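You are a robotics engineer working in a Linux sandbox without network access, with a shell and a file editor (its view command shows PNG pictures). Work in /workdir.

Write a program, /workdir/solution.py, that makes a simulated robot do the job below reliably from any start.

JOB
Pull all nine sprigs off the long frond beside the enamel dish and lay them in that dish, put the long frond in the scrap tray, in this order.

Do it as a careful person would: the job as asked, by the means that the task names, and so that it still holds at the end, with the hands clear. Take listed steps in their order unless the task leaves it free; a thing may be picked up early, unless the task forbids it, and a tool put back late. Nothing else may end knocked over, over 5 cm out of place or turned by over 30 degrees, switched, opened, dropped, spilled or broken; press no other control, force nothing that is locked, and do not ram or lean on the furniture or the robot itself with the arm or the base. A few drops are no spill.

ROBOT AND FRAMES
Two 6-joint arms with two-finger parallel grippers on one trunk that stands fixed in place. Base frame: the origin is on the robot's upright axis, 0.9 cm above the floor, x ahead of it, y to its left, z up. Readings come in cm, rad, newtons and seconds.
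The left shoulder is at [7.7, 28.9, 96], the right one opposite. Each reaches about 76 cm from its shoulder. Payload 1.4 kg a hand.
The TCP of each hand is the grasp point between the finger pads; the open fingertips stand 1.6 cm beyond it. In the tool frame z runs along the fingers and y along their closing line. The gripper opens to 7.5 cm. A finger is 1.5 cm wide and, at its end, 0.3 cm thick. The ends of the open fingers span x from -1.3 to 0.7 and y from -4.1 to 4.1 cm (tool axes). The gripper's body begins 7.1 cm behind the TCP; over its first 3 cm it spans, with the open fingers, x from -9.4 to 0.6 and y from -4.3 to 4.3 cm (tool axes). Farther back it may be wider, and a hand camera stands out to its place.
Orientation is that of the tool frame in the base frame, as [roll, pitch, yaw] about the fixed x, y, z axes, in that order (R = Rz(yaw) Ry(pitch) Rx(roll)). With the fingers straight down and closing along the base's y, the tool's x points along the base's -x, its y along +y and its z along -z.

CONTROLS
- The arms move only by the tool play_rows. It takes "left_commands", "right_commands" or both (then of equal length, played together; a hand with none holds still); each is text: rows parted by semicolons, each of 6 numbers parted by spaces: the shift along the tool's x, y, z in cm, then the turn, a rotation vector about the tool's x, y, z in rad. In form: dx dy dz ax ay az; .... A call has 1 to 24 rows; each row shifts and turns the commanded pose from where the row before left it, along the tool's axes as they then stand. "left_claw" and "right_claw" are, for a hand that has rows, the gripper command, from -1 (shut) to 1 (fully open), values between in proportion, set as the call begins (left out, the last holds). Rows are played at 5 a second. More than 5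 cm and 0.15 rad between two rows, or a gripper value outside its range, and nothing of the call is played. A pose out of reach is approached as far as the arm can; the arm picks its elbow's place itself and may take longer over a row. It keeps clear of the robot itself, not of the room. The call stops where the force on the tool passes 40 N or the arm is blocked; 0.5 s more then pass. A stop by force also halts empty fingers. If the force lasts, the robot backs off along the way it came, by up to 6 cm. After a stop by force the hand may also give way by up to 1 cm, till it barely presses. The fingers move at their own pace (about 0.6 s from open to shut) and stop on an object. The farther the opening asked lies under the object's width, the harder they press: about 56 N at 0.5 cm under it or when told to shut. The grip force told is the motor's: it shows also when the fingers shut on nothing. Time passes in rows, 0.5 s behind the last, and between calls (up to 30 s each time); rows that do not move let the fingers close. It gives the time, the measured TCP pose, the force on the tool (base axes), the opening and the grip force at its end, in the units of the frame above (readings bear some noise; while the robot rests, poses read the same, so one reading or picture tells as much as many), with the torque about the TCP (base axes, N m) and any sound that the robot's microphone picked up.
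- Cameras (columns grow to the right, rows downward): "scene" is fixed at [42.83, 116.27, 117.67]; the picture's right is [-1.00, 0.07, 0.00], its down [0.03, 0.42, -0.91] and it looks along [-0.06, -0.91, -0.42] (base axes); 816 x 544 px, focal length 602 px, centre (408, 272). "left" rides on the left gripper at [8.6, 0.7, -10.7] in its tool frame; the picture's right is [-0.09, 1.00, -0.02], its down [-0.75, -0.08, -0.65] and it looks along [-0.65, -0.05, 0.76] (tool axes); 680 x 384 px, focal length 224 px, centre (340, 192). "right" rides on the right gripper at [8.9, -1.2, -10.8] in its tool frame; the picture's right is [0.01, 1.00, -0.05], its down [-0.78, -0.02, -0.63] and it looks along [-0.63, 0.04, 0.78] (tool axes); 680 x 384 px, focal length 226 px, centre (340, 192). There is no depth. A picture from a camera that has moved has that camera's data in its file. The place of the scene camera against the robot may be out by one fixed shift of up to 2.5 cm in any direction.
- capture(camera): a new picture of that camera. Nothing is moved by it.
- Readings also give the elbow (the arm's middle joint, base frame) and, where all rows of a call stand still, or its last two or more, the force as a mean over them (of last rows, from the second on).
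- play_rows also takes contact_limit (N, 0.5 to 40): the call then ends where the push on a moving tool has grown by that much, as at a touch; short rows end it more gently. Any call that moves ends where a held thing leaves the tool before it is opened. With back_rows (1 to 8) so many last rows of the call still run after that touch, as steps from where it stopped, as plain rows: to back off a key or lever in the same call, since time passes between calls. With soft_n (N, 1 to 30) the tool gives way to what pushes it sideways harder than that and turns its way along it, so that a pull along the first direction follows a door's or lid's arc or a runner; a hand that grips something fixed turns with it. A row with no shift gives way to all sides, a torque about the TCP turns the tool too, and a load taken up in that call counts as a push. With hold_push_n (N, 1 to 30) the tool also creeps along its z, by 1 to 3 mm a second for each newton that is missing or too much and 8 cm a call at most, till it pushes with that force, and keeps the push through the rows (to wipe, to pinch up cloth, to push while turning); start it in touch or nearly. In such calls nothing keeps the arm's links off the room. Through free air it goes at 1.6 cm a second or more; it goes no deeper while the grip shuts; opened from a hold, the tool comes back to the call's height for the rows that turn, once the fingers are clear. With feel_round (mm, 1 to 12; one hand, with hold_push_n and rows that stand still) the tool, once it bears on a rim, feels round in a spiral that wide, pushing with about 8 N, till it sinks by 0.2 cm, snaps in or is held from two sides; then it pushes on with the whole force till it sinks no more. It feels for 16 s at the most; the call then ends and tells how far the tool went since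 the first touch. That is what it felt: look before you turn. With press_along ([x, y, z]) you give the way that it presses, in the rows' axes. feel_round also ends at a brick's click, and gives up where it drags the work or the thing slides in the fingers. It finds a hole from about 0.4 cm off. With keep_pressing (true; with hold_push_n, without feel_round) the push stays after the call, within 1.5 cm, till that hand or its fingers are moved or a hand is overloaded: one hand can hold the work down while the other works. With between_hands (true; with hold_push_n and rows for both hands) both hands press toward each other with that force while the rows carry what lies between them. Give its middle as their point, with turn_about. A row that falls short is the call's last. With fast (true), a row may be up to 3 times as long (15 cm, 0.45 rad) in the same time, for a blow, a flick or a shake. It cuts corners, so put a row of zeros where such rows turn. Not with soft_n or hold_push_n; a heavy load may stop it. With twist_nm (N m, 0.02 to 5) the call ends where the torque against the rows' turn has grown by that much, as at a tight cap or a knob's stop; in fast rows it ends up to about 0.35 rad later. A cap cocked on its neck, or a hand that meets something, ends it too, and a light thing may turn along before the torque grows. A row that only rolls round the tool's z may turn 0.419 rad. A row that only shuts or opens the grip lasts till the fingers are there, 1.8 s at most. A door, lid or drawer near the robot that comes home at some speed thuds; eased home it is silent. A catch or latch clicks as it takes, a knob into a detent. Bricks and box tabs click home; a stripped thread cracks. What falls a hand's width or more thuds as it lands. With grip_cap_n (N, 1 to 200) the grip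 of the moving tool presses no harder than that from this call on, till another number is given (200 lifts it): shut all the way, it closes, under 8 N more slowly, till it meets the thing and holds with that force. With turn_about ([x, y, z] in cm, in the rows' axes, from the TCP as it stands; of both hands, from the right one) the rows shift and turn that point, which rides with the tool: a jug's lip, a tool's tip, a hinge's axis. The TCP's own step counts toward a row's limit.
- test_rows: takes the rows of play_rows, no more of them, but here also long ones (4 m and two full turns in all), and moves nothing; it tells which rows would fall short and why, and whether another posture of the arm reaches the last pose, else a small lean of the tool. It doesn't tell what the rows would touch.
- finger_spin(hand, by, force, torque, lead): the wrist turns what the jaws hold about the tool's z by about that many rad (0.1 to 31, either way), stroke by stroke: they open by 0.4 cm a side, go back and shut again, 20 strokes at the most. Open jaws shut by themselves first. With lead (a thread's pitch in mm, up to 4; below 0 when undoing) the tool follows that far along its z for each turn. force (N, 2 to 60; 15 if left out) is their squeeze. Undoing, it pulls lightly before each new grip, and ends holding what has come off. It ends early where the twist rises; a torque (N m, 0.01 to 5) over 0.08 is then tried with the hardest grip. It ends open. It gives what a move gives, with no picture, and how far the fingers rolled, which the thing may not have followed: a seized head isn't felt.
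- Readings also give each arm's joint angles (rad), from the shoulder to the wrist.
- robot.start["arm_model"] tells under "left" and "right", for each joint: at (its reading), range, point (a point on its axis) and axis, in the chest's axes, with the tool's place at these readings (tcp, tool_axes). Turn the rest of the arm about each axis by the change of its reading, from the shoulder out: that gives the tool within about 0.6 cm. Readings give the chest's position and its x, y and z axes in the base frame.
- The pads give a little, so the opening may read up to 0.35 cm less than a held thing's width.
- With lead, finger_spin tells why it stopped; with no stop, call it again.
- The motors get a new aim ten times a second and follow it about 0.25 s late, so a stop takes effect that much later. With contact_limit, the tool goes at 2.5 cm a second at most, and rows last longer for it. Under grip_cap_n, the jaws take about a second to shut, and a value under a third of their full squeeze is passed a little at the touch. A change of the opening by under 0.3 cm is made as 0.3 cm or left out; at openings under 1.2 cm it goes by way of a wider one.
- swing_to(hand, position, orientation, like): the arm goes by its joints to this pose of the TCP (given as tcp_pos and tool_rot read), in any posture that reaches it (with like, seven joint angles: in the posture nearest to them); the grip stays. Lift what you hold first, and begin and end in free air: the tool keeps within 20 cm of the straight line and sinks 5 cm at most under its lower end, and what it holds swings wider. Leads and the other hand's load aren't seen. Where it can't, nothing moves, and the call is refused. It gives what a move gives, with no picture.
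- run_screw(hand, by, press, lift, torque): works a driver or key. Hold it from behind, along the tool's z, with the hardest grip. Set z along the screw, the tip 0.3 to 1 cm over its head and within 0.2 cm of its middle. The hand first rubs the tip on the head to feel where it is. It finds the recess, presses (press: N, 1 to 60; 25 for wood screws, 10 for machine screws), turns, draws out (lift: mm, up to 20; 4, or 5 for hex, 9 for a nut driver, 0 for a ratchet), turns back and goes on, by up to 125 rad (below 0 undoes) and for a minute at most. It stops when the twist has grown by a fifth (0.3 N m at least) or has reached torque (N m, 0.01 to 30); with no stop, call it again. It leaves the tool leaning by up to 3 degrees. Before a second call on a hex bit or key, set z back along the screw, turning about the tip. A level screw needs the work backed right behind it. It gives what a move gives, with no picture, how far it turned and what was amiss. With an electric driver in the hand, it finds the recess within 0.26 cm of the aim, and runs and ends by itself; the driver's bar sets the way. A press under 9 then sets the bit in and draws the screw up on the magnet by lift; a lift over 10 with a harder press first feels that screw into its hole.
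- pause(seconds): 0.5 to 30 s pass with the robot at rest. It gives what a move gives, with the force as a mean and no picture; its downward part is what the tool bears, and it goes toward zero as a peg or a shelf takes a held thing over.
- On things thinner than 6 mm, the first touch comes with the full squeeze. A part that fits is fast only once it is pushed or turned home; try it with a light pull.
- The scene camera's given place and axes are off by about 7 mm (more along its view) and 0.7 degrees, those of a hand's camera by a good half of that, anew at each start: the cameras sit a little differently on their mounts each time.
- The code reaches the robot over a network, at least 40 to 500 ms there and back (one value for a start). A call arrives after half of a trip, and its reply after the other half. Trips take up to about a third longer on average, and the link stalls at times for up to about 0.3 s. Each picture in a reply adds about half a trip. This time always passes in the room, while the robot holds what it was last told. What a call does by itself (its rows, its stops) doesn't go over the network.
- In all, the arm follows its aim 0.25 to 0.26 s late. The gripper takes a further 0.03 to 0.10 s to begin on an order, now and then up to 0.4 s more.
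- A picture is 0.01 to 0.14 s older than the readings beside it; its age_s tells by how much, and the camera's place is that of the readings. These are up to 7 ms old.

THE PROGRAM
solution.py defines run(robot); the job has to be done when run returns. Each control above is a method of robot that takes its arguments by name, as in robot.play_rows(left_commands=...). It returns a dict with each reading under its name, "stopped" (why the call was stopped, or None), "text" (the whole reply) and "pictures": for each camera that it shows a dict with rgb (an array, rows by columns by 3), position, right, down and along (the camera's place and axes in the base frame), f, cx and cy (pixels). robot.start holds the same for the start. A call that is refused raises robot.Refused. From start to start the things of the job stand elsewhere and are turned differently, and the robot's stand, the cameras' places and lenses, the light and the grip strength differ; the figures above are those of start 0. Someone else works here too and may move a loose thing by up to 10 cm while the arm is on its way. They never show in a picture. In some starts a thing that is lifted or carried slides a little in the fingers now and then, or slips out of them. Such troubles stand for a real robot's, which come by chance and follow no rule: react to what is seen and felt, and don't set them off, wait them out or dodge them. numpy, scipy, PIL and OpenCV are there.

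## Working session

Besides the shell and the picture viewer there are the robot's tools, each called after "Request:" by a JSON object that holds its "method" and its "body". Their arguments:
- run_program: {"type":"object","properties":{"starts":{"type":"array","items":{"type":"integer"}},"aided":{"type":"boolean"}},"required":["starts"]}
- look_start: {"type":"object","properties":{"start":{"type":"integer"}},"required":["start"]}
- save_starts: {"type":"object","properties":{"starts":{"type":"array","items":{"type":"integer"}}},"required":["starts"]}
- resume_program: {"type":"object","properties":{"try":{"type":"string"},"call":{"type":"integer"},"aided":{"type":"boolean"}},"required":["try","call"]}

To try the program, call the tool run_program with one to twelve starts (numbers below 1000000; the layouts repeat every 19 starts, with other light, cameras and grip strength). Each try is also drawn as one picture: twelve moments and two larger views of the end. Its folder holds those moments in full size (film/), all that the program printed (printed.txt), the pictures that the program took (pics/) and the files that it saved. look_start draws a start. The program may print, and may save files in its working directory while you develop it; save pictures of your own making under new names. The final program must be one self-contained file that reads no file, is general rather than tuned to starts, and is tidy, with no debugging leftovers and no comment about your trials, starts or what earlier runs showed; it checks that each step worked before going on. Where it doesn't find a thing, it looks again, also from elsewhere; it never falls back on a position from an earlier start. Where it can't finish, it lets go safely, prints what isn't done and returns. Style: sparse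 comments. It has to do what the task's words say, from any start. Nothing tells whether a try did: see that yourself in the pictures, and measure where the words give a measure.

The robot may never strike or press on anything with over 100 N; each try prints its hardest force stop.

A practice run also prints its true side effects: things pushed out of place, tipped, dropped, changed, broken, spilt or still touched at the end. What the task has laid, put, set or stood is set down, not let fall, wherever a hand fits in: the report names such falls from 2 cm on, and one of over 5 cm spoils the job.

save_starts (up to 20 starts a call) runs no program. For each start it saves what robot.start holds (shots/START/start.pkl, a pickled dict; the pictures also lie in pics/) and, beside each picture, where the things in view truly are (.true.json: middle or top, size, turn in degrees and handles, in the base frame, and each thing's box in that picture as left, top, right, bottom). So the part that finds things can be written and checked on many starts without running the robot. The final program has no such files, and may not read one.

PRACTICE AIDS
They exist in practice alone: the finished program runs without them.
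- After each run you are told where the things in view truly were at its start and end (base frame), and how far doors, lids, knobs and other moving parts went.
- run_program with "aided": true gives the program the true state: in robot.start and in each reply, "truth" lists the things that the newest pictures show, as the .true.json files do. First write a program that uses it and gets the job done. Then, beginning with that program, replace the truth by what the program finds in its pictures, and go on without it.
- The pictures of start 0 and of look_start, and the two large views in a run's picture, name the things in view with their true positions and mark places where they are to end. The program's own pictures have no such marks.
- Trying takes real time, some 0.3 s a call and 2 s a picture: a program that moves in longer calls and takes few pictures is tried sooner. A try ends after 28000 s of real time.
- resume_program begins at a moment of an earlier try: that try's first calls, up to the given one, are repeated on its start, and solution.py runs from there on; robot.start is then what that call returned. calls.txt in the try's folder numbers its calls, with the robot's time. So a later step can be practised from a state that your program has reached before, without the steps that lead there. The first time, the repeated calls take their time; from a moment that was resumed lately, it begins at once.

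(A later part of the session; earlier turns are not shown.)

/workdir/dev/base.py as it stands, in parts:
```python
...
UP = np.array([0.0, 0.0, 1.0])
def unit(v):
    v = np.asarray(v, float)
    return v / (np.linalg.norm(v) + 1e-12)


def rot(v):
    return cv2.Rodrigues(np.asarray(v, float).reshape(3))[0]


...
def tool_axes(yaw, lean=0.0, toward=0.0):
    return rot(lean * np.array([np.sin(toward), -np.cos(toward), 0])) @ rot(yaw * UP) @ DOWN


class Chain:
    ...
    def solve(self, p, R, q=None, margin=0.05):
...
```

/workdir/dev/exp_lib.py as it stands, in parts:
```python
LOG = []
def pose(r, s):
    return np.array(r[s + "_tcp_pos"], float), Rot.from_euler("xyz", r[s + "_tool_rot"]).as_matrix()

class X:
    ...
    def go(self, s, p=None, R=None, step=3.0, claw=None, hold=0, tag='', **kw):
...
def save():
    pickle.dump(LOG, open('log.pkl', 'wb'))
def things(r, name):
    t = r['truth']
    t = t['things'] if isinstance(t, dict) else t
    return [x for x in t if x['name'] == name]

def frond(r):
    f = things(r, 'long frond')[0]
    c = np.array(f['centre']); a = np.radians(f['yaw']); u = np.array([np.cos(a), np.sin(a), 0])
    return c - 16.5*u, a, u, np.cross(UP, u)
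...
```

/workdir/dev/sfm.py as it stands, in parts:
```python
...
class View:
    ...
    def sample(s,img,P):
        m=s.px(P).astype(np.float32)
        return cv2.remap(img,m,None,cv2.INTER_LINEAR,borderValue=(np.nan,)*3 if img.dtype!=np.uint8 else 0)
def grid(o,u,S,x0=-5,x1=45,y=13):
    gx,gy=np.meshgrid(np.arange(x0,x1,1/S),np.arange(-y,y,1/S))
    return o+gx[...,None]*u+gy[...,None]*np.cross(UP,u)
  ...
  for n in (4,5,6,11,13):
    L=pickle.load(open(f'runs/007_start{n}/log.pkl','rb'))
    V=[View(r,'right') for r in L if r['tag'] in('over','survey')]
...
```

```bash
cd /workdir; cat >> dev/exp_lib.py <<'EOF'
def load(path):
    L = pickle.load(open(path + '/log.pkl', 'rb')); cur = {}; out = []
    for r in L:
        cur = {**cur, **r}; out.append(cur)
    return out
EOF
sed -i "s#pickle.load(open(f'runs/007_start{n}/log.pkl','rb'))#load(f'runs/007_start{n}')#" dev/sfm.py; python3 dev/sfm.py 2>&1 | grep -v Warn
```

```text
4 841 672 med e 0.31 rot [-1.37 -0.34 -2.06] k1 -0.0004 bench 104 [ 2.09 -0.81] 0.19 0.03 t 3.0
    per view rot sd [0.56 0.84 0.13] pos sd [0.16 0.08 0.07]
5 753 618 med e 0.3 rot [ 0.53 -0.79 -5.26] k1 -0.0017 bench 93 [2.12 0.65] -0.15 0.02 t 2.3
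    per view rot sd [0.66 0.33 0.17] pos sd [0.17 0.1  0.18]
6 944 755 med e 0.37 rot [ 0.39 -0.19  2.85] k1 -0.0007 bench 166 [0.89 0.46] -0.07 0.02 t 3.7
    per view rot sd [0.19 0.28 0.09] pos sd [0.08 0.09 0.08]
11 524 448 med e 0.3 rot [-0.07 -0.52  0.44] k1 -0.0004 bench 56 [-0.26  0.43] -0.41 0.02 t 1.9
    per view rot sd [0.1  0.04 0.08] pos sd [0.05 0.04 0.08]
13 771 626 med e 0.31 rot [ 1.08 -0.39 -3.45] k1 -0.0008 bench 113 [1.97 0.61] -0.35 0.1 t 2.8
    per view rot sd [0.09 0.47 0.18] pos sd [0.06 0.1  0.05]
```

```bash
cd /workdir; cat > dev/dense.py <<'EOF'
exec(open('dev/sfm.py').read().split("if __name__")[0])
import warnings; warnings.simplefilter('ignore')
out=[]
for n in (4,5,6):
    L=load(f'runs/007_start{n}')
    V=[View(r,'right') for r in L if r['tag'] in('over','survey')]
    b,a,u,w=frond(L[0]);t0=time.time()
    poses,pl=pickle.load(open(f'v/ba{n}.pkl','rb'))
    c=b+16*u-[0,0,.3-pl[2]];nrm=unit([-pl[0],-pl[1],1]);Q=rot(np.cross(nrm,UP))
    for v,(p,R) in zip(V,poses): v.p=c+Q@(p-c);v.R=Q@R
    o=b.copy();o[2]=c[2];S=16
    P=grid(o,u,S,-3,43,11)
    V=V[1:]
    F=[]
    for v in V:
        f=np.dstack([v.green*2,v.grey,v.grey*0]).astype(np.float32)
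        f-=np.nanmedian(v.sample(f,P).reshape(-1,3),0);F.append(f)
    zs=np.arange(0,2.3,.1);C=[];G=[]
    for z in zs:
        A=np.array([v.sample(f,P+[0,0,z])[...,:2] for v,f in zip(V,F)])
        Wt=np.array([np.maximum((v.p-P)[...,2]/np.linalg.norm(v.p-P,axis=-1),0)**3 for v in V],np.float32)*np.isfinite(A[...,0])+1e-6
        A=np.nan_to_num(A);k=Wt
        for it in range(3):
            m=(A*k[...,None]).sum(0)/k.sum(0)[...,None];d=((A-m)**2).sum(-1);k=Wt/(d+.02)
        cost=(Wt*d/(d+.04)).sum(0)/Wt.sum(0)
        C.append(cv2.GaussianBlur(cost.astype(np.float32),(0,0),S*.25)+.25*cv2.GaussianBlur(cost.astype(np.float32),(0,0),1));G.append(m)
    k=np.argmin(C,0);G=np.take_along_axis(np.array(G),k[None,...,None],0)[0];Z=zs[k]
    leaf=G[...,0]>.45*np.percentile(G[...,0],95)
    im=cv2.applyColorMap((Z/2.2*255).astype(np.uint8),cv2.COLORMAP_JET)*leaf[...,None]
    im2=np.dstack([np.clip(130+G[...,1]*150,0,255),np.clip(130+G[...,1]*150+G[...,0]*100,0,255),np.clip(130+G[...,1]*150,0,255)]).astype(np.uint8)
    out.append(np.hstack([im,im2])[::-1]);print(time.time()-t0)
cv2.imwrite('v/a.png',np.vstack(out))
EOF
python3 dev/dense.py
```

```text
4.855162858963013
4.336031675338745
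4.3884007930755615
```

View /workdir/v/a.png

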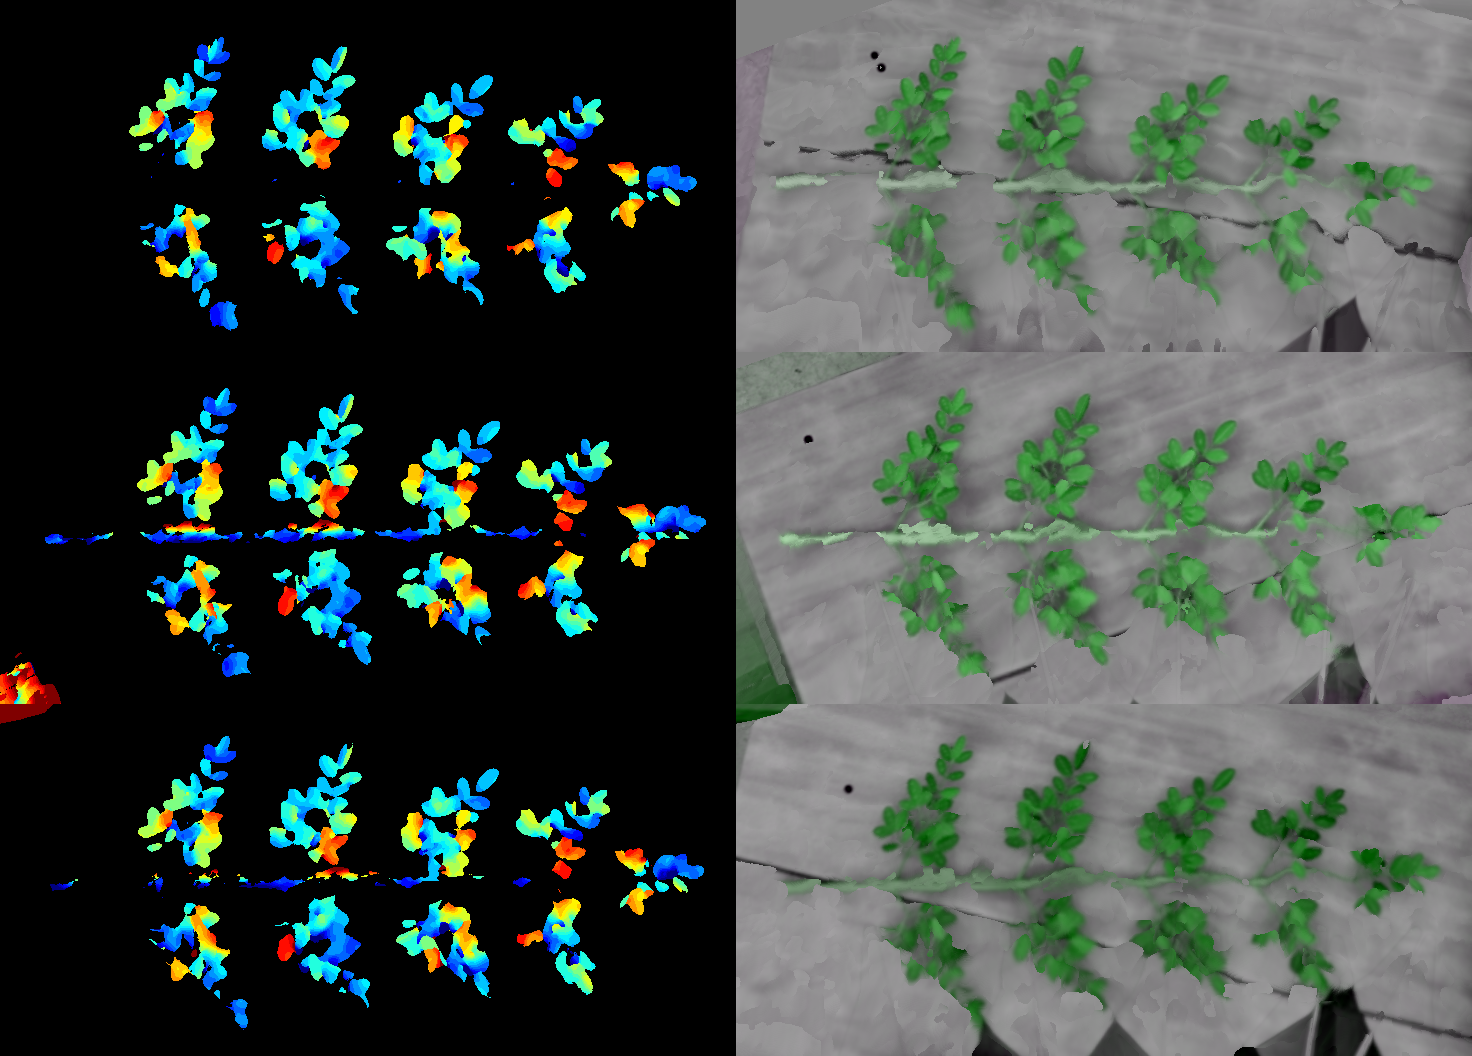

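```bash
cd /workdir; cat > dev/e5.py <<'EOF'
def run(robot):
    x = X(robot)
    r = robot.start
    r['tag'] = 'start'
    LOG.append(r)
    ch = Chain(r, 'right')
    out = open('ev.txt', 'w')
    def ev(*a): print(x.r.get('t'), *a, file=out, flush=True)
    def rel(r):
        f = things(r, 'long frond')[0]; p, R = pose(r, 'right')
        return R.T @ (np.array(f['centre']) - p)
    try:
        z0 = things(r, 'long frond')[0]['foot_top_z'][0]
        for cyc, cap in enumerate((20, 45, 10)):
            for k in range(3):
                b, a, u, v = frond(x.r)
                g = b + 2.3*u; g[2] = z0
                for lean in np.arange(0.55, -0.5, -0.05):
                    R = tool_axes(a - np.pi, lean, a)
                    p = g - 1.6*R[:, 2] + [0, 0, 0.5*abs(np.sin(lean))]
                    if ch.solve(p + [0,0,5], R) is not None: break
                x.go('right', p + [0,0,8 - 2.5*k], R, claw=0)
                b2 = frond(x.r)[0]
                if np.linalg.norm(b2 - b) > .3: ev('nudged', k, (b2 - b).round(1), np.degrees(frond(x.r)[1] - a))
            x.go('right', p + [0,0,-.8], R, step=0.5)
            x.go('right', hold=5, claw=-1, grip_cap_n=cap)
            ev('grip', round(lean, 2), x.r['right_gripper_width'], x.r['right_gripper_force'], 'z', round(x.r['right_tcp_pos'][2] - p[2], 2))
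            last = rel(x.r)
            for k in range(40 if cyc == 0 else 14):
                r = x.go('right', p + [0,0,4.5] + (k//2 % 2)*2*u, step=1.5, hold=10)
                now = rel(r)
                extra = [l for l in r['text'].split('\n') if not l.startswith(('left','right','chest','t:'))]
                if np.linalg.norm(now - last) > 0.35 or extra:
                    ev('  k', k, (R @ (now - last)).round(1), r['right_gripper_width'], things(r, 'long frond')[0]['tilt'], extra); last = now
                if r['right_gripper_width'] < 0.1: break
            x.go('right', p + [0,0,3], R)
            if r['right_gripper_width'] > 0.1: x.go('right', p + [0,0,-.2], R, step=.5)
            x.go('right', hold=3, claw=0)
            x.go('right', p + [0,0,8], R)
        for n in ('enamel dish', 'scrap tray'):
            A, B = things(robot.start, n)[0], things(x.r, n)[0]
            if A != B: ev(n, A.get('centre', A.get('top')), B.get('centre', B.get('top')))
    finally:
        save()
EOF
cat dev/base.py dev/exp_lib.py dev/e5.py > solution.py
```

```text
(no output)
```

Request:
{"method": "run_program", "body": {"starts": [1,2,3,8,9,10,14,15,16,17], "aided": true}}

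```text
start 1: the program ran to its end; ended at 260 s after 95 calls; force stops 0; side effects: none; picture: runs/008_start1/film.png
truly, at the start (base frame, cm): enamel dish middle [40.4, 6.1, 77.5], turned 92.0 degrees; leafy sprig middle [43.1, -41.1, 76.9], turned 76.0 degrees; leafy sprig middle [34.3, -39.5, 76.9], turned 76.0 degrees; leafy sprig middle [44.4, -33.7, 76.9], turned 76.0 degrees; leafy sprig middle [36.3, -32.0, 76.9], turned 76.0 degrees; leafy sprig middle [45.9, -26.1, 76.9], turned 76.0 degrees; leafy sprig middle [39.1, -24.2, 76.9], turned 76.0 degrees; leafy sprig middle [47.3, -19.6, 76.9], turned 76.0 degrees; leafy sprig middle [41.2, -17.5, 76.9], turned 76.0 degrees; leafy sprig middle [45.1, -13.2, 76.9], turned 76.0 degrees; long frond middle [40.5, -33.0, 76.3], turned 76.0 degrees; scrap tray top [36.3, 45.1, 76.4], turned 86.0 degrees
truly, at the end (base frame, cm): enamel dish middle [40.5, 6.6, 77.5], turned 93.0 degrees; leafy sprig middle [40.5, -38.8, 76.9], turned 86.0 degrees; leafy sprig middle [31.4, -38.8, 76.9], turned 75.0 degrees; leafy sprig middle [40.6, -31.3, 76.9], turned 86.0 degrees; leafy sprig middle [31.6, -30.3, 76.9], turned 62.0 degrees; leafy sprig middle [40.8, -23.5, 76.9], turned 86.0 degrees; leafy sprig middle [33.6, -22.7, 76.9], turned 86.0 degrees; leafy sprig middle [41.3, -16.9, 76.9], turned 86.0 degrees; leafy sprig middle [34.8, -15.7, 76.9], turned 68.0 degrees; leafy sprig middle [42.6, -11.1, 76.9], turned 91.0 degrees; long frond middle [36.6, -31.2, 76.3], turned 86.0 degrees; scrap tray top [36.3, 45.1, 76.4], turned 86.0 degrees

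start 2: the program ran to its end; ended at 265 s after 95 calls; force stops 0; side effects: none; picture: runs/008_start2/film.png
truly, at the start (base frame, cm): enamel dish middle [38.2, 12.9, 77.4], turned 91.0 degrees; leafy sprig middle [49.4, -37.1, 76.8], turned 98.0 degrees; leafy sprig middle [40.6, -38.8, 76.8], turned 98.0 degrees; leafy sprig middle [47.9, -29.7, 76.8], turned 98.0 degrees; leafy sprig middle [39.7, -31.2, 76.8], turned 98.0 degrees; leafy sprig middle [46.4, -22.1, 76.8], turned 98.0 degrees; leafy sprig middle [39.4, -22.8, 76.8], turned 98.0 degrees; leafy sprig middle [45.4, -15.5, 76.8], turned 98.0 degrees; leafy sprig middle [38.9, -15.9, 76.8], turned 98.0 degrees; leafy sprig middle [41.0, -10.5, 76.8], turned 98.0 degrees; long frond middle [44.0, -30.5, 76.2], turned 98.0 degrees; scrap tray top [38.7, 52.2, 76.3], turned 102.0 degrees
truly, at the end (base frame, cm): enamel dish middle [38.2, 12.9, 77.4], turned 91.0 degrees; leafy sprig middle [48.3, -35.9, 76.8], turned 104.0 degrees; leafy sprig middle [39.8, -38.4, 76.8], turned 97.0 degrees; leafy sprig middle [46.1, -28.6, 76.8], turned 104.0 degrees; leafy sprig middle [38.0, -30.9, 76.8], turned 95.0 degrees; leafy sprig middle [43.9, -21.2, 76.9], turned 104.0 degrees; leafy sprig middle [36.9, -22.6, 76.8], turned 89.0 degrees; leafy sprig middle [42.3, -14.7, 76.9], turned 104.0 degrees; leafy sprig middle [35.8, -15.7, 76.8], turned 104.0 degrees; leafy sprig middle [37.4, -10.1, 77.0], turned 104.0 degrees; long frond middle [42.3, -29.7, 76.2], turned 104.0 degrees; scrap tray top [38.7, 52.2, 76.3], turned 102.0 degrees; large steel basin middle [74.7, -14.5, 83.3], turned 75.0 degrees

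start 3: the program ran to its end; ended at 251 s after 95 calls; force stops 0; side effects: none; picture: runs/008_start3/film.png
truly, at the start (base frame, cm): enamel dish middle [43.6, 11.1, 75.7], turned 102.0 degrees; leafy sprig middle [48.5, -36.5, 75.1], turned 92.0 degrees; leafy sprig middle [39.6, -37.2, 75.1], turned 92.0 degrees; leafy sprig middle [47.8, -28.9, 75.1], turned 92.0 degrees; leafy sprig middle [39.5, -29.5, 75.1], turned 92.0 degrees; leafy sprig middle [47.1, -21.2, 75.1], turned 92.0 degrees; leafy sprig middle [40.0, -21.2, 75.1], turned 92.0 degrees; leafy sprig middle [46.8, -14.6, 75.1], turned 92.0 degrees; leafy sprig middle [40.3, -14.2, 75.1], turned 92.0 degrees; leafy sprig middle [42.9, -9.1, 75.1], turned 92.0 degrees; long frond middle [43.8, -29.3, 74.5], turned 92.0 degrees; scrap tray top [38.0, 49.5, 74.6], turned 81.0 degrees; steel bowl middle [69.8, 25.4, 80.7], turned 99.0 degrees
truly, at the end (base frame, cm): enamel dish middle [43.5, 11.6, 75.7], turned 101.0 degrees; leafy sprig middle [46.7, -34.8, 75.1], turned 99.0 degrees; leafy sprig middle [38.0, -36.5, 75.1], turned 99.0 degrees; leafy sprig middle [45.2, -27.4, 75.1], turned 99.0 degrees; leafy sprig middle [37.0, -28.9, 75.1], turned 99.0 degrees; leafy sprig middle [43.7, -19.8, 75.1], turned 99.0 degrees; leafy sprig middle [36.7, -20.6, 75.1], turned 99.0 degrees; leafy sprig middle [42.6, -13.2, 75.1], turned 99.0 degrees; leafy sprig middle [36.1, -13.6, 75.1], turned 99.0 degrees; leafy sprig middle [39.7, -8.0, 75.1], turned 99.0 degrees; long frond middle [41.3, -28.2, 74.5], turned 99.0 degrees; scrap tray top [38.0, 49.5, 74.6], turned 81.0 degrees; steel bowl middle [69.8, 25.4, 80.7], turned 99.0 degrees

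start 8: the program ran to its end; ended at 57 s after 27 calls; force stops 0; side effects: none; picture: runs/008_start8/film.png
truly, at the start (base frame, cm): enamel dish middle [45.7, 20.7, 76.4], turned 96.0 degrees; leafy sprig middle [57.8, -27.8, 75.8], turned 103.0 degrees; leafy sprig middle [49.2, -30.3, 75.8], turned 103.0 degrees; leafy sprig middle [55.6, -20.6, 75.8], turned 103.0 degrees; leafy sprig middle [47.6, -22.8, 75.8], turned 103.0 degrees; leafy sprig middle [53.5, -13.1, 75.8], turned 103.0 degrees; leafy sprig middle [46.6, -14.5, 75.8], turned 103.0 degrees; leafy sprig middle [51.9, -6.7, 75.8], turned 103.0 degrees; leafy sprig middle [45.5, -7.6, 75.8], turned 103.0 degrees; leafy sprig middle [47.1, -2.0, 75.8], turned 103.0 degrees; long frond middle [51.8, -21.7, 75.2], turned 103.0 degrees; scrap tray top [41.8, 57.6, 75.3], turned 81.0 degrees
truly, at the end (base frame, cm): enamel dish middle [45.7, 20.7, 76.4], turned 96.0 degrees; leafy sprig middle [56.7, -28.2, 75.8], turned 99.0 degrees; leafy sprig middle [48.0, -30.1, 75.8], turned 99.0 degrees; leafy sprig middle [55.1, -20.9, 75.8], turned 99.0 degrees; leafy sprig middle [46.9, -22.5, 75.8], turned 99.0 degrees; leafy sprig middle [53.5, -13.3, 75.8], turned 99.0 degrees; leafy sprig middle [46.5, -14.2, 75.8], turned 99.0 degrees; leafy sprig middle [52.3, -6.7, 75.8], turned 99.0 degrees; leafy sprig middle [45.8, -7.2, 75.8], turned 99.0 degrees; leafy sprig middle [47.8, -1.8, 75.8], turned 99.0 degrees; long frond middle [51.2, -21.7, 75.2], turned 99.0 degrees; scrap tray top [41.8, 57.6, 75.3], turned 81.0 degrees; large steel basin middle [86.5, -6.4, 82.3], turned 45.0 degrees

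start 9: the program ran to its end; ended at 250 s after 95 calls; force stops 0; side effects: none; picture: runs/008_start9/film.png
truly, at the start (base frame, cm): enamel dish middle [41.5, 17.0, 75.7], turned 85.0 degrees; leafy sprig middle [52.2, -29.8, 75.1], turned 96.0 degrees; leafy sprig middle [43.4, -31.1, 75.1], turned 96.0 degrees; leafy sprig middle [51.0, -22.3, 75.1], turned 96.0 degrees; leafy sprig middle [42.8, -23.4, 75.1], turned 96.0 degrees; leafy sprig middle [49.9, -14.6, 75.1], turned 96.0 degrees; leafy sprig middle [42.8, -15.1, 75.1], turned 96.0 degrees; leafy sprig middle [49.1, -8.0, 75.1], turned 96.0 degrees; leafy sprig middle [42.6, -8.1, 75.1], turned 96.0 degrees; leafy sprig middle [44.9, -2.8, 75.1], turned 96.0 degrees; long frond middle [47.1, -22.9, 74.5], turned 96.0 degrees; scrap tray top [42.2, 53.1, 74.6], turned 108.0 degrees
truly, at the end (base frame, cm): enamel dish middle [41.4, 17.8, 75.7], turned 86.0 degrees; leafy sprig middle [53.1, -29.3, 75.1], turned 90.0 degrees; leafy sprig middle [44.1, -29.8, 75.1], turned 90.0 degrees; leafy sprig middle [52.6, -21.8, 75.1], turned 90.0 degrees; leafy sprig middle [44.3, -22.1, 75.1], turned 90.0 degrees; leafy sprig middle [52.2, -14.0, 75.1], turned 90.0 degrees; leafy sprig middle [45.1, -13.8, 75.1], turned 90.0 degrees; leafy sprig middle [52.1, -7.4, 75.1], turned 90.0 degrees; leafy sprig middle [45.6, -6.8, 75.1], turned 90.0 degrees; leafy sprig middle [48.4, -1.8, 75.1], turned 90.0 degrees; long frond middle [48.6, -22.0, 74.5], turned 90.0 degrees; scrap tray top [42.2, 53.1, 74.6], turned 108.0 degrees; large steel basin middle [79.9, -9.8, 81.6], turned 93.0 degrees

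start 10: the program ran to its end; ended at 251 s after 95 calls; force stops 0; side effects: none; picture: runs/008_start10/film.png
truly, at the start (base frame, cm): enamel dish middle [41.2, 12.8, 77.0], turned 95.0 degrees; leafy sprig middle [42.0, -35.4, 76.4], turned 86.0 degrees; leafy sprig middle [33.0, -35.2, 76.4], turned 86.0 degrees; leafy sprig middle [42.0, -27.8, 76.4], turned 86.0 degrees; leafy sprig middle [33.7, -27.5, 76.4], turned 86.0 degrees; leafy sprig middle [42.2, -20.0, 76.4], turned 86.0 degrees; leafy sprig middle [35.1, -19.3, 76.4], turned 86.0 degrees; leafy sprig middle [42.5, -13.4, 76.4], turned 86.0 degrees; leafy sprig middle [36.1, -12.4, 76.4], turned 86.0 degrees; leafy sprig middle [39.2, -7.5, 76.4], turned 86.0 degrees; long frond middle [38.1, -27.7, 75.8], turned 86.0 degrees; scrap tray top [36.0, 49.0, 75.9], turned 95.0 degrees
truly, at the end (base frame, cm): enamel dish middle [41.2, 12.8, 77.0], turned 95.0 degrees; leafy sprig middle [42.2, -34.4, 76.4], turned 92.0 degrees; leafy sprig middle [33.3, -35.2, 76.4], turned 92.0 degrees; leafy sprig middle [41.5, -26.9, 76.4], turned 92.0 degrees; leafy sprig middle [33.2, -27.5, 76.4], turned 92.0 degrees; leafy sprig middle [40.9, -19.2, 76.4], turned 92.0 degrees; leafy sprig middle [33.8, -19.2, 76.4], turned 92.0 degrees; leafy sprig middle [40.5, -12.5, 76.4], turned 92.0 degrees; leafy sprig middle [34.1, -12.2, 76.4], turned 92.0 degrees; leafy sprig middle [36.7, -7.0, 76.4], turned 92.0 degrees; long frond middle [37.5, -27.2, 75.8], turned 92.0 degrees; scrap tray top [36.0, 49.0, 75.9], turned 95.0 degrees

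start 14: the program ran to its end; ended at 264 s after 95 calls; force stops 0; side effects: none; picture: runs/008_start14/film.png
truly, at the start (base frame, cm): enamel dish middle [46.1, 15.4, 76.3], turned 100.0 degrees; leafy sprig middle [50.5, -31.0, 75.7], turned 75.0 degrees; leafy sprig middle [41.8, -29.2, 75.7], turned 75.0 degrees; leafy sprig middle [52.0, -23.6, 75.7], turned 75.0 degrees; leafy sprig middle [43.9, -21.8, 75.7], turned 75.0 degrees; leafy sprig middle [53.6, -16.0, 75.7], turned 75.0 degrees; leafy sprig middle [46.8, -14.0, 75.7], turned 75.0 degrees; leafy sprig middle [55.2, -9.6, 75.7], turned 75.0 degrees; leafy sprig middle [49.1, -7.4, 75.7], turned 75.0 degrees; leafy sprig middle [53.0, -3.2, 75.7], turned 75.0 degrees; long frond middle [48.1, -22.8, 75.1], turned 75.0 degrees; scrap tray top [46.2, 57.0, 75.2], turned 81.0 degrees
truly, at the end (base frame, cm): enamel dish middle [46.1, 15.9, 76.3], turned 101.0 degrees; leafy sprig middle [51.0, -30.8, 75.7], turned 77.0 degrees; leafy sprig middle [41.7, -28.9, 75.7], turned 78.0 degrees; leafy sprig middle [52.0, -22.8, 75.7], turned 79.0 degrees; leafy sprig middle [43.4, -21.4, 75.7], turned 78.0 degrees; leafy sprig middle [53.3, -15.2, 75.7], turned 78.0 degrees; leafy sprig middle [46.0, -13.4, 75.7], turned 78.0 degrees; leafy sprig middle [54.7, -8.7, 75.7], turned 77.0 degrees; leafy sprig middle [47.9, -6.7, 75.7], turned 78.0 degrees; leafy sprig middle [51.7, -2.3, 75.7], turned 78.0 degrees; long frond middle [47.7, -22.2, 75.1], turned 78.0 degrees; scrap tray top [46.2, 57.0, 75.2], turned 81.0 degrees

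start 15: the program ran to its end; ended at 250 s after 95 calls; force stops 0; side effects: none; picture: runs/008_start15/film.png
truly, at the start (base frame, cm): enamel dish middle [39.5, 14.2, 77.0], turned 100.0 degrees; leafy sprig middle [52.4, -32.7, 76.4], turned 115.0 degrees; leafy sprig middle [44.5, -36.9, 76.4], turned 115.0 degrees; leafy sprig middle [48.7, -26.0, 76.4], turned 115.0 degrees; leafy sprig middle [41.4, -29.8, 76.4], turned 115.0 degrees; leafy sprig middle [45.1, -19.2, 76.4], turned 115.0 degrees; leafy sprig middle [38.6, -22.0, 76.4], turned 115.0 degrees; leafy sprig middle [42.2, -13.2, 76.4], turned 115.0 degrees; leafy sprig middle [36.1, -15.4, 76.4], turned 115.0 degrees; leafy sprig middle [36.5, -9.7, 76.4], turned 115.0 degrees; long frond middle [45.3, -27.9, 75.8], turned 115.0 degrees; scrap tray top [31.0, 50.4, 75.9], turned 94.0 degrees
truly, at the end (base frame, cm): enamel dish middle [39.5, 14.2, 77.0], turned 100.0 degrees; leafy sprig middle [55.1, -31.9, 76.8], turned 104.0 degrees; leafy sprig middle [46.6, -34.3, 76.4], turned 103.0 degrees; leafy sprig middle [53.0, -24.6, 76.4], turned 103.0 degrees; leafy sprig middle [45.0, -26.8, 76.4], turned 103.0 degrees; leafy sprig middle [50.9, -17.1, 76.4], turned 103.0 degrees; leafy sprig middle [43.9, -18.5, 76.4], turned 103.0 degrees; leafy sprig middle [49.3, -10.7, 76.4], turned 103.0 degrees; leafy sprig middle [42.8, -11.6, 76.4], turned 103.0 degrees; leafy sprig middle [44.4, -6.0, 76.4], turned 103.0 degrees; long frond middle [49.2, -25.7, 75.8], turned 103.0 degrees; scrap tray top [31.0, 50.4, 75.9], turned 94.0 degrees; large steel basin middle [75.2, -9.9, 82.9], turned 132.0 degrees

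start 16: the program ran to its end; ended at 245 s after 95 calls; force stops 0; side effects: none; picture: runs/008_start16/film.png
truly, at the start (base frame, cm): enamel dish middle [42.7, 22.9, 75.5], turned 84.0 degrees; leafy sprig middle [49.9, -26.5, 74.9], turned 91.0 degrees; leafy sprig middle [41.0, -27.1, 74.9], turned 91.0 degrees; leafy sprig middle [49.3, -18.9, 74.9], turned 91.0 degrees; leafy sprig middle [41.1, -19.4, 74.9], turned 91.0 degrees; leafy sprig middle [48.8, -11.2, 74.9], turned 91.0 degrees; leafy sprig middle [41.7, -11.1, 74.9], turned 91.0 degrees; leafy sprig middle [48.6, -4.6, 74.9], turned 91.0 degrees; leafy sprig middle [42.1, -4.1, 74.9], turned 91.0 degrees; leafy sprig middle [44.8, 1.0, 74.9], turned 91.0 degrees; long frond middle [45.4, -19.2, 74.3], turned 91.0 degrees; scrap tray top [36.5, 60.5, 74.4], turned 109.0 degrees; steel bowl middle [71.4, 34.5, 80.6], turned 96.0 degrees
truly, at the end (base frame, cm): enamel dish middle [42.7, 22.9, 75.5], turned 84.0 degrees; leafy sprig middle [52.3, -26.4, 74.9], turned 82.0 degrees; leafy sprig middle [43.3, -25.6, 74.9], turned 82.0 degrees; leafy sprig middle [52.8, -18.8, 74.9], turned 82.0 degrees; leafy sprig middle [44.6, -18.0, 74.9], turned 82.0 degrees; leafy sprig middle [53.5, -11.1, 74.9], turned 82.0 degrees; leafy sprig middle [46.5, -9.9, 74.9], turned 82.0 degrees; leafy sprig middle [54.3, -4.5, 74.9], turned 82.0 degrees; leafy sprig middle [47.9, -3.1, 74.9], turned 82.0 degrees; leafy sprig middle [51.4, 1.6, 74.9], turned 82.0 degrees; long frond middle [48.9, -18.5, 74.3], turned 82.0 degrees; scrap tray top [36.5, 60.5, 74.4], turned 109.0 degrees; steel bowl middle [71.4, 34.5, 80.6], turned 96.0 degrees

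start 17: the program ran to its end; ended at 247 s after 95 calls; force stops 0; side effects: none; picture: runs/008_start17/film.png
truly, at the start (base frame, cm): enamel dish middle [39.5, 12.3, 77.0], turned 93.0 degrees; leafy sprig middle [49.7, -38.5, 76.4], turned 108.0 degrees; leafy sprig middle [41.3, -41.7, 76.4], turned 108.0 degrees; leafy sprig middle [46.8, -31.5, 76.4], turned 108.0 degrees; leafy sprig middle [39.1, -34.3, 76.4], turned 108.0 degrees; leafy sprig middle [44.1, -24.2, 76.4], turned 108.0 degrees; leafy sprig middle [37.3, -26.2, 76.4], turned 108.0 degrees; leafy sprig middle [41.9, -17.9, 76.4], turned 108.0 degrees; leafy sprig middle [35.6, -19.4, 76.4], turned 108.0 degrees; leafy sprig middle [36.6, -13.7, 76.4], turned 108.0 degrees; long frond middle [43.2, -32.9, 75.8], turned 108.0 degrees; scrap tray top [40.2, 48.2, 75.9], turned 101.0 degrees
truly, at the end (base frame, cm): enamel dish middle [39.5, 12.3, 77.0], turned 93.0 degrees; leafy sprig middle [50.1, -38.2, 76.4], turned 105.0 degrees; leafy sprig middle [41.6, -40.9, 76.4], turned 105.0 degrees; leafy sprig middle [47.7, -31.0, 76.4], turned 105.0 degrees; leafy sprig middle [39.8, -33.4, 76.4], turned 105.0 degrees; leafy sprig middle [45.4, -23.6, 76.4], turned 105.0 degrees; leafy sprig middle [38.5, -25.2, 76.4], turned 105.0 degrees; leafy sprig middle [43.6, -17.2, 76.4], turned 105.0 degrees; leafy sprig middle [37.2, -18.3, 76.4], turned 105.0 degrees; leafy sprig middle [38.7, -12.7, 76.4], turned 105.0 degrees; long frond middle [44.0, -32.2, 75.8], turned 105.0 degrees; scrap tray top [40.2, 48.2, 75.9], turned 101.0 degrees; large steel basin middle [76.1, -17.2, 82.9], turned 66.0 degrees
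```

```bash
cd /workdir; for d in runs/008_start*; do echo $d; cut -c1-230 $d/ev.txt | head -14; done
```

```text
runs/008_start1
12.0 grip 0.55 0.46 18.8 z 0.33
15.6   k 0 [ 0.1  0.  -0. ] 0.46 1 ['heard: snap']
108.0   k 30 [ 0.1 -0.  -0.1] 0.46 3 ['heard: pop']
150.3 grip 0.55 0.43 58.5 z 0.35
210.1 grip 0.55 0.49 12.2 z 0.38
238.3   k 8 [-0.   0.2 -0.5] 0.49 4 []
259.9 enamel dish [40.4, 6.1, 77.5] [40.5, 6.6, 77.5]
runs/008_start10
11.6 grip 0.55 0.47 19.9 z -0.16
104.9   k 30 [-0.2 -0.1 -0.3] 0.47 1 []
145.5 grip 0.55 0.43 54.4 z -0.15
202.7 grip 0.55 0.51 12.4 z -0.18
212.1   k 2 [-0.1 -0.1 -0.5] 0.51 2 []
runs/008_start14
12.2 grip 0.55 0.46 22.5 z 0.33
134.4   k 38 [-0.1 -0.  -0.4] 0.46 4 []
152.4 grip 0.55 0.44 49.5 z 0.32
155.9   k 0 [-0.   0.  -0.1] 0.44 2 ['heard: pop']
212.9 grip 0.55 0.53 7.2 z 0.31
263.6 enamel dish [46.1, 15.4, 76.3] [46.1, 15.9, 76.3]
runs/008_start15
11.0 grip 0.15 0.47 20.0 z -0.16
26.4   k 4 [-0.1  0.3 -0.2] 0.47 1 []
32.4   k 6 [ 0.3 -0.5  0.1] 0.47 1 []
38.3   k 8 [-0.2  0.4 -0.2] 0.47 1 []
44.3   k 10 [ 0.3 -0.4  0.1] 0.47 2 []
50.2   k 12 [-0.3  0.4 -0.1] 0.47 1 []
56.2   k 14 [ 0.3 -0.4  0.1] 0.47 2 []
62.1   k 16 [-0.3  0.3 -0.1] 0.47 1 []
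68.1   k 18 [ 0.3 -0.4  0.1] 0.47 2 []
74.0   k 20 [-0.2  0.4 -0.2] 0.47 1 []
80.0   k 22 [ 0.2 -0.5 -0.7] 0.47 4 []
86.0   k 24 [-0.2  0.5 -0.1] 0.47 4 []
91.9   k 26 [ 0.3 -0.4  0.1] 0.47 4 []
97.9   k 28 [-0.3  0.4 -0.1] 0.47 4 []
runs/008_start16
10.9 grip 0.55 0.46 24.1 z -0.08
142.2 grip 0.55 0.43 56.6 z -0.06
197.9 grip 0.55 0.52 6.7 z -0.08
runs/008_start17
11.0 grip 0.2 0.46 23.4 z 0.15
143.0 grip 0.25 0.42 56.9 z 0.13
199.9 grip 0.25 0.5 12.7 z 0.13
runs/008_start2
11.7 grip 0.4 0.48 21.0 z 0.05
115.7   k 32 [ 0.2  0.1 -0.3] 0.46 4 []
153.1 grip 0.4 0.43 51.4 z 0.09
156.8   k 0 [-0.  -0.1 -0.2] 0.43 2 ['heard: snap']
213.9 grip 0.4 0.48 13.6 z 0.08
runs/008_start3
11.6 grip 0.55 0.46 22.9 z 0.61
145.6 grip 0.55 0.43 52.6 z 0.57
167.0   k 6 [ 0.  -0.1 -0.1] 0.43 1 ['heard: pop']
202.9 grip 0.55 0.5 13.2 z 0.56
251.2 enamel dish [43.6, 11.1, 75.7] [43.5, 11.6, 75.7]
runs/008_start8
12.2 grip 0.15 0.0 38.5 z 0.44
15.9   k 0 [ 0.5 -0.2 -4.2] 0.0 0 []
29.2 grip 0.2 0.0 39.0 z 0.51
32.9   k 0 [-0.2 -0.1 -4.2] 0.0 0 []
48.0 grip 0.2 0.0 16.5 z 0.39
51.7   k 0 [ 0.3 -0.2 -4.1] 0.0 0 []
runs/008_start9
11.0 grip 0.55 0.46 22.0 z 0.24
88.9   k 25 [ 0.2  0.2 -0.2] 0.46 2 []
144.5 grip 0.55 0.42 42.0 z 0.19
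201.3 grip 0.55 0.49 13.3 z 0.17
249.6 enamel dish [41.5, 17.0, 75.7] [41.4, 17.8, 75.7]
```

```bash
cd /workdir; cat > dev/ev.py <<'EOF'
exec(open('dev/base.py').read()); exec(open('dev/exp_lib.py').read())
for n in (1,2,3,14,15,9):
    L=load(f'runs/008_start{n}');ref=None;last=None;print('start',n)
    for i,r in enumerate(L):
        b,a,u,v=frond(r);f=things(r,'long frond')[0]
        d=np.array([np.linalg.norm(np.array(t['centre'])-f['centre']) for t in things(r,'leafy sprig')])
        y=np.array([t['yaw']-f['yaw'] for t in things(r,'leafy sprig')])
        if ref is None: ref=d
        off=tuple(np.nonzero((abs(d-ref)>.25)|(abs(y)>2))[0].tolist())
        h=[l for l in r['text'].split('\n') if l.startswith('heard')]
        if h or off!=last: print('  ',i,r['t'],r['right_gripper_width'],h,off,'z',f['centre'][2],'yaw',f['yaw'],'tilt',f['tilt'])
        last=off
EOF
python3 dev/ev.py | head -60; python3 - <<'EOF'
exec(open('/workdir/dev/base.py').read()); exec(open('/workdir/dev/exp_lib.py').read())
L=load('/workdir/runs/008_start8')
for r in L[3:7]: print(r['cmd'][1].round(2),r['right_tcp_pos'],r['right_contact_force'],r['right_gripper_width'],r['right_joint angles'],things(r,'long frond')[0]['foot_top_z'])
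EOF
```

```text
start 1
   0 0.0 7.51 [] () z 76.3 yaw 76.0 tilt 0
   5 12.0 0.46 ['heard: pop'] () z 76.3 yaw 79.0 tilt 0
   6 15.6 0.46 ['heard: snap'] () z 79.9 yaw 79.0 tilt 1
   36 108.0 0.46 ['heard: pop'] (8,) z 79.7 yaw 80.0 tilt 3
   47 138.8 0.46 ['heard: pop'] (8,) z 76.3 yaw 79.0 tilt 0
   48 140.6 3.77 ['heard: snap'] (8,) z 76.3 yaw 79.0 tilt 0
   54 150.3 0.43 ['heard: pop'] (8,) z 76.3 yaw 82.0 tilt 0
   55 153.9 0.43 [] (1, 8) z 79.7 yaw 82.0 tilt 2
   70 197.1 0.43 ['heard: pop, pop, pop'] (1, 8) z 76.3 yaw 83.0 tilt 3
   72 200.2 3.74 ['heard: snap'] (1, 8) z 76.3 yaw 82.0 tilt 0
   77 210.1 0.49 [] (1, 3, 7, 8) z 76.5 yaw 85.0 tilt 3
start 2
   0 0.0 7.49 [] () z 76.2 yaw 98.0 tilt 0
   54 153.1 0.43 ['heard: pop'] () z 76.3 yaw 101.0 tilt 1
   55 156.8 0.43 ['heard: snap'] () z 80.0 yaw 102.0 tilt 2
   70 200.7 0.43 ['heard: pop, pop, pop, pop'] () z 76.3 yaw 102.0 tilt 4
   71 202.6 3.72 ['heard: snap'] () z 76.2 yaw 102.0 tilt 0
   77 213.9 0.48 [] (1, 3, 5) z 76.5 yaw 103.0 tilt 4
start 3
   0 0.0 7.5 [] () z 74.5 yaw 92.0 tilt 0
   61 167.0 0.43 ['heard: pop'] (8,) z 78.0 yaw 96.0 tilt 1
   92 246.2 0.5 [] () z 76.8 yaw 99.0 tilt 1
start 14
   0 0.0 7.5 [] () z 75.1 yaw 75.0 tilt 0
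   47 140.7 0.46 ['heard: pop'] () z 75.2 yaw 76.0 tilt 1
   48 142.6 3.74 ['heard: snap'] () z 75.1 yaw 76.0 tilt 0
   55 155.9 0.44 ['heard: pop'] (0,) z 78.9 yaw 77.0 tilt 2
   70 199.9 0.42 ['heard: pop, pop, pop'] (0,) z 75.3 yaw 77.0 tilt 3
   78 216.5 0.53 [] (0, 2, 4, 6) z 78.8 yaw 78.0 tilt 2
   93 260.3 0.51 [] (0, 2) z 75.2 yaw 78.0 tilt 2
start 15
   0 0.0 7.49 [] () z 75.8 yaw 115.0 tilt 0
   93 246.8 0.5 ['heard: pop'] () z 75.8 yaw 103.0 tilt 0
start 9
   0 0.0 7.5 [] () z 74.5 yaw 96.0 tilt 0
[ 55.05 -35.77  79.56] [54.26, -36.54, 80.34] [0.9, 0.5, 0.5] 3.81 [-0.255, 1.218, 0.0, 0.653, 1.332, 1.449, 1.049] [74.9, 75.5]
[ 55.05 -35.77  75.76] [54.19, -36.46, 77.59] [0.3, -1.4, 4.9] 3.78 [-0.253, 1.239, 0.0, 0.721, 1.243, 1.449, 1.051] [74.9, 75.5]
[ 55.05 -35.77  75.76] [54.49, -36.23, 77.0] [-0.5, -0.2, 2.1] 0.0 [-0.251, 1.244, 0.0, 0.735, 1.213, 1.435, 1.056] [74.9, 75.5]
[ 55.05 -35.77  81.06] [54.02, -36.05, 81.12] [-0.3, -0.2, -0.4] 0.0 [-0.25, 1.206, 0.0, 0.651, 1.356, 1.438, 1.058] [74.9, 75.5]
```

```bash
cd /workdir; cat > dev/ev.py <<'EOF'
exec(open('dev/base.py').read()); exec(open('dev/exp_lib.py').read())
for n in (1,2,3,9,10,14,15,16,17):
    L=load(f'runs/008_start{n}');o=[]
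    for i,r in enumerate(L):
        if i in (5,6,7,12,20,28,36,44,54,55,56,62,68,77,78,84,90):
            S=np.array([t['centre'] for t in things(r,'leafy sprig')]);Z=np.array([sum(t['foot_top_z'])+t['centre'][2] for t in things(r,'leafy sprig')])/3
            b,a,u,v=frond(r)
            A=np.c_[(S-b)@u,(S-b)@v,np.ones(9)];k=np.linalg.lstsq(A[:8],Z[:8],rcond=None)[0]
            o.append(('| ' if i in(54,77) else '')+f'{np.degrees(k[0]):.1f}/{np.degrees(k[1]):.0f}')
    print(n,' '.join(o))
EOF
python3 dev/ev.py
```

```text
1 0.1/-0 -0.5/-1 -0.6/-1 -1.1/-1 -1.2/-2 -1.5/-3 -1.5/-3 -1.6/-3 | 0.0/-0 3.2/-8 3.1/-9 2.7/-10 2.6/-12 | 0.4/-3 0.9/-24 1.1/-21 -0.4/-21
2 0.0/0 -0.0/-0 -0.1/-1 -0.3/-1 -0.5/-2 -0.9/-3 -1.0/-3 -1.2/-3 | 0.3/-1 0.5/-3 0.5/-3 0.2/-4 -0.3/-5 | 0.7/-4 4.0/-26 4.4/-25 3.9/-28
3 -0.0/0 -0.8/-0 -0.8/-0 -1.3/0 -1.4/0 -1.4/0 -1.5/0 -1.8/0 | 0.2/-0 -0.4/-0 -0.4/-0 -1.1/0 -1.0/-1 | 0.2/0 -0.4/-0 -1.2/0 -1.7/-1
9 -0.0/0 -0.8/-1 -0.8/-1 -1.4/-1 -1.5/-0 -1.7/-0 -1.9/-0 -1.9/-0 | 0.0/-0 -0.7/-1 -0.7/-1 -1.6/-1 -1.6/-1 | 0.1/-0 -0.9/-0 -1.7/-1 -1.4/-1
10 0.0/0 -0.3/-0 -0.3/-0 -0.7/1 -1.0/1 -1.1/1 -1.0/0 -1.3/1 | 0.0/0 -0.2/-0 -0.2/-0 -0.7/0 -0.8/-1 | 0.0/0 -0.1/-0 -2.4/0 -2.7/-1
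14 0.0/0 -0.4/2 -0.4/2 -1.4/3 -1.6/3 -1.8/3 -1.9/3 -2.1/4 | -0.1/0 3.8/10 3.8/10 2.2/10 3.1/12 | 0.0/0 -0.1/25 -0.7/24 -0.6/29
15 0.0/0 0.6/1 0.6/1 0.2/1 0.2/2 -3.3/2 -3.5/2 -3.8/2 | -0.0/-0 0.5/1 0.5/1 0.4/1 -0.1/0 | -0.0/0 -0.8/1 -0.7/2 -1.2/1
16 0.1/0 -0.4/1 -0.4/1 -1.1/2 -1.2/2 -1.3/2 -1.4/2 -1.6/2 | 0.1/0 0.2/1 0.2/1 -0.4/3 -0.4/1 | 0.0/-0 -0.0/1 -0.9/2 -1.0/1
17 0.0/-0 -0.1/-0 -0.1/-0 -0.1/-0 -0.3/-1 -0.4/-1 -0.6/-1 -0.7/-1 | 0.1/-0 -0.0/-1 -0.1/-1 -0.2/-1 -0.8/-2 | 0.0/-0 -0.1/-0 -0.0/-0 -0.6/-1
```

```bash
cd /workdir; cat > dev/top.py <<'EOF'
exec(open('dev/sfm.py').read().split("if __name__")[0])
import json
out=[];S=2.6
for n in (0,1,4,5,6,8,11,12,13,14,15,18):
    d=pickle.load(open(f'shots/{n}/start.pkl','rb'))
    T={t['name']:t for c in ('scene','left') for t in json.load(open(f'shots/{n}/pics/000_{c}.true.json'))['things']}
    z=T['long frond']['foot_top_z'][0]
    gy,gx=np.meshgrid(np.arange(85,-65,-1/S),np.arange(95,5,-1/S));P=np.dstack([gx,gy,gx*0+z])
    v=View(d,'scene');im=v.sample(v.rgb[...,::-1].copy(),P)
    pt=lambda x,y:(int((85-y)*S),int((95-x)*S))
    for y,c in((30,(255,0,0)),(-30,(0,0,255))):
        for r in(48,60): cv2.circle(im,pt(6,y),int(r*S),c,1,cv2.LINE_AA)
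    cv2.putText(im,str(n),(5,20),0,.7,(0,255,255),2);out.append(im)
cv2.imwrite('v/a.png',np.vstack([np.hstack(out[i:i+3]) for i in range(0,12,3)]))
EOF
python3 dev/top.py
```

```text
(no output)
```

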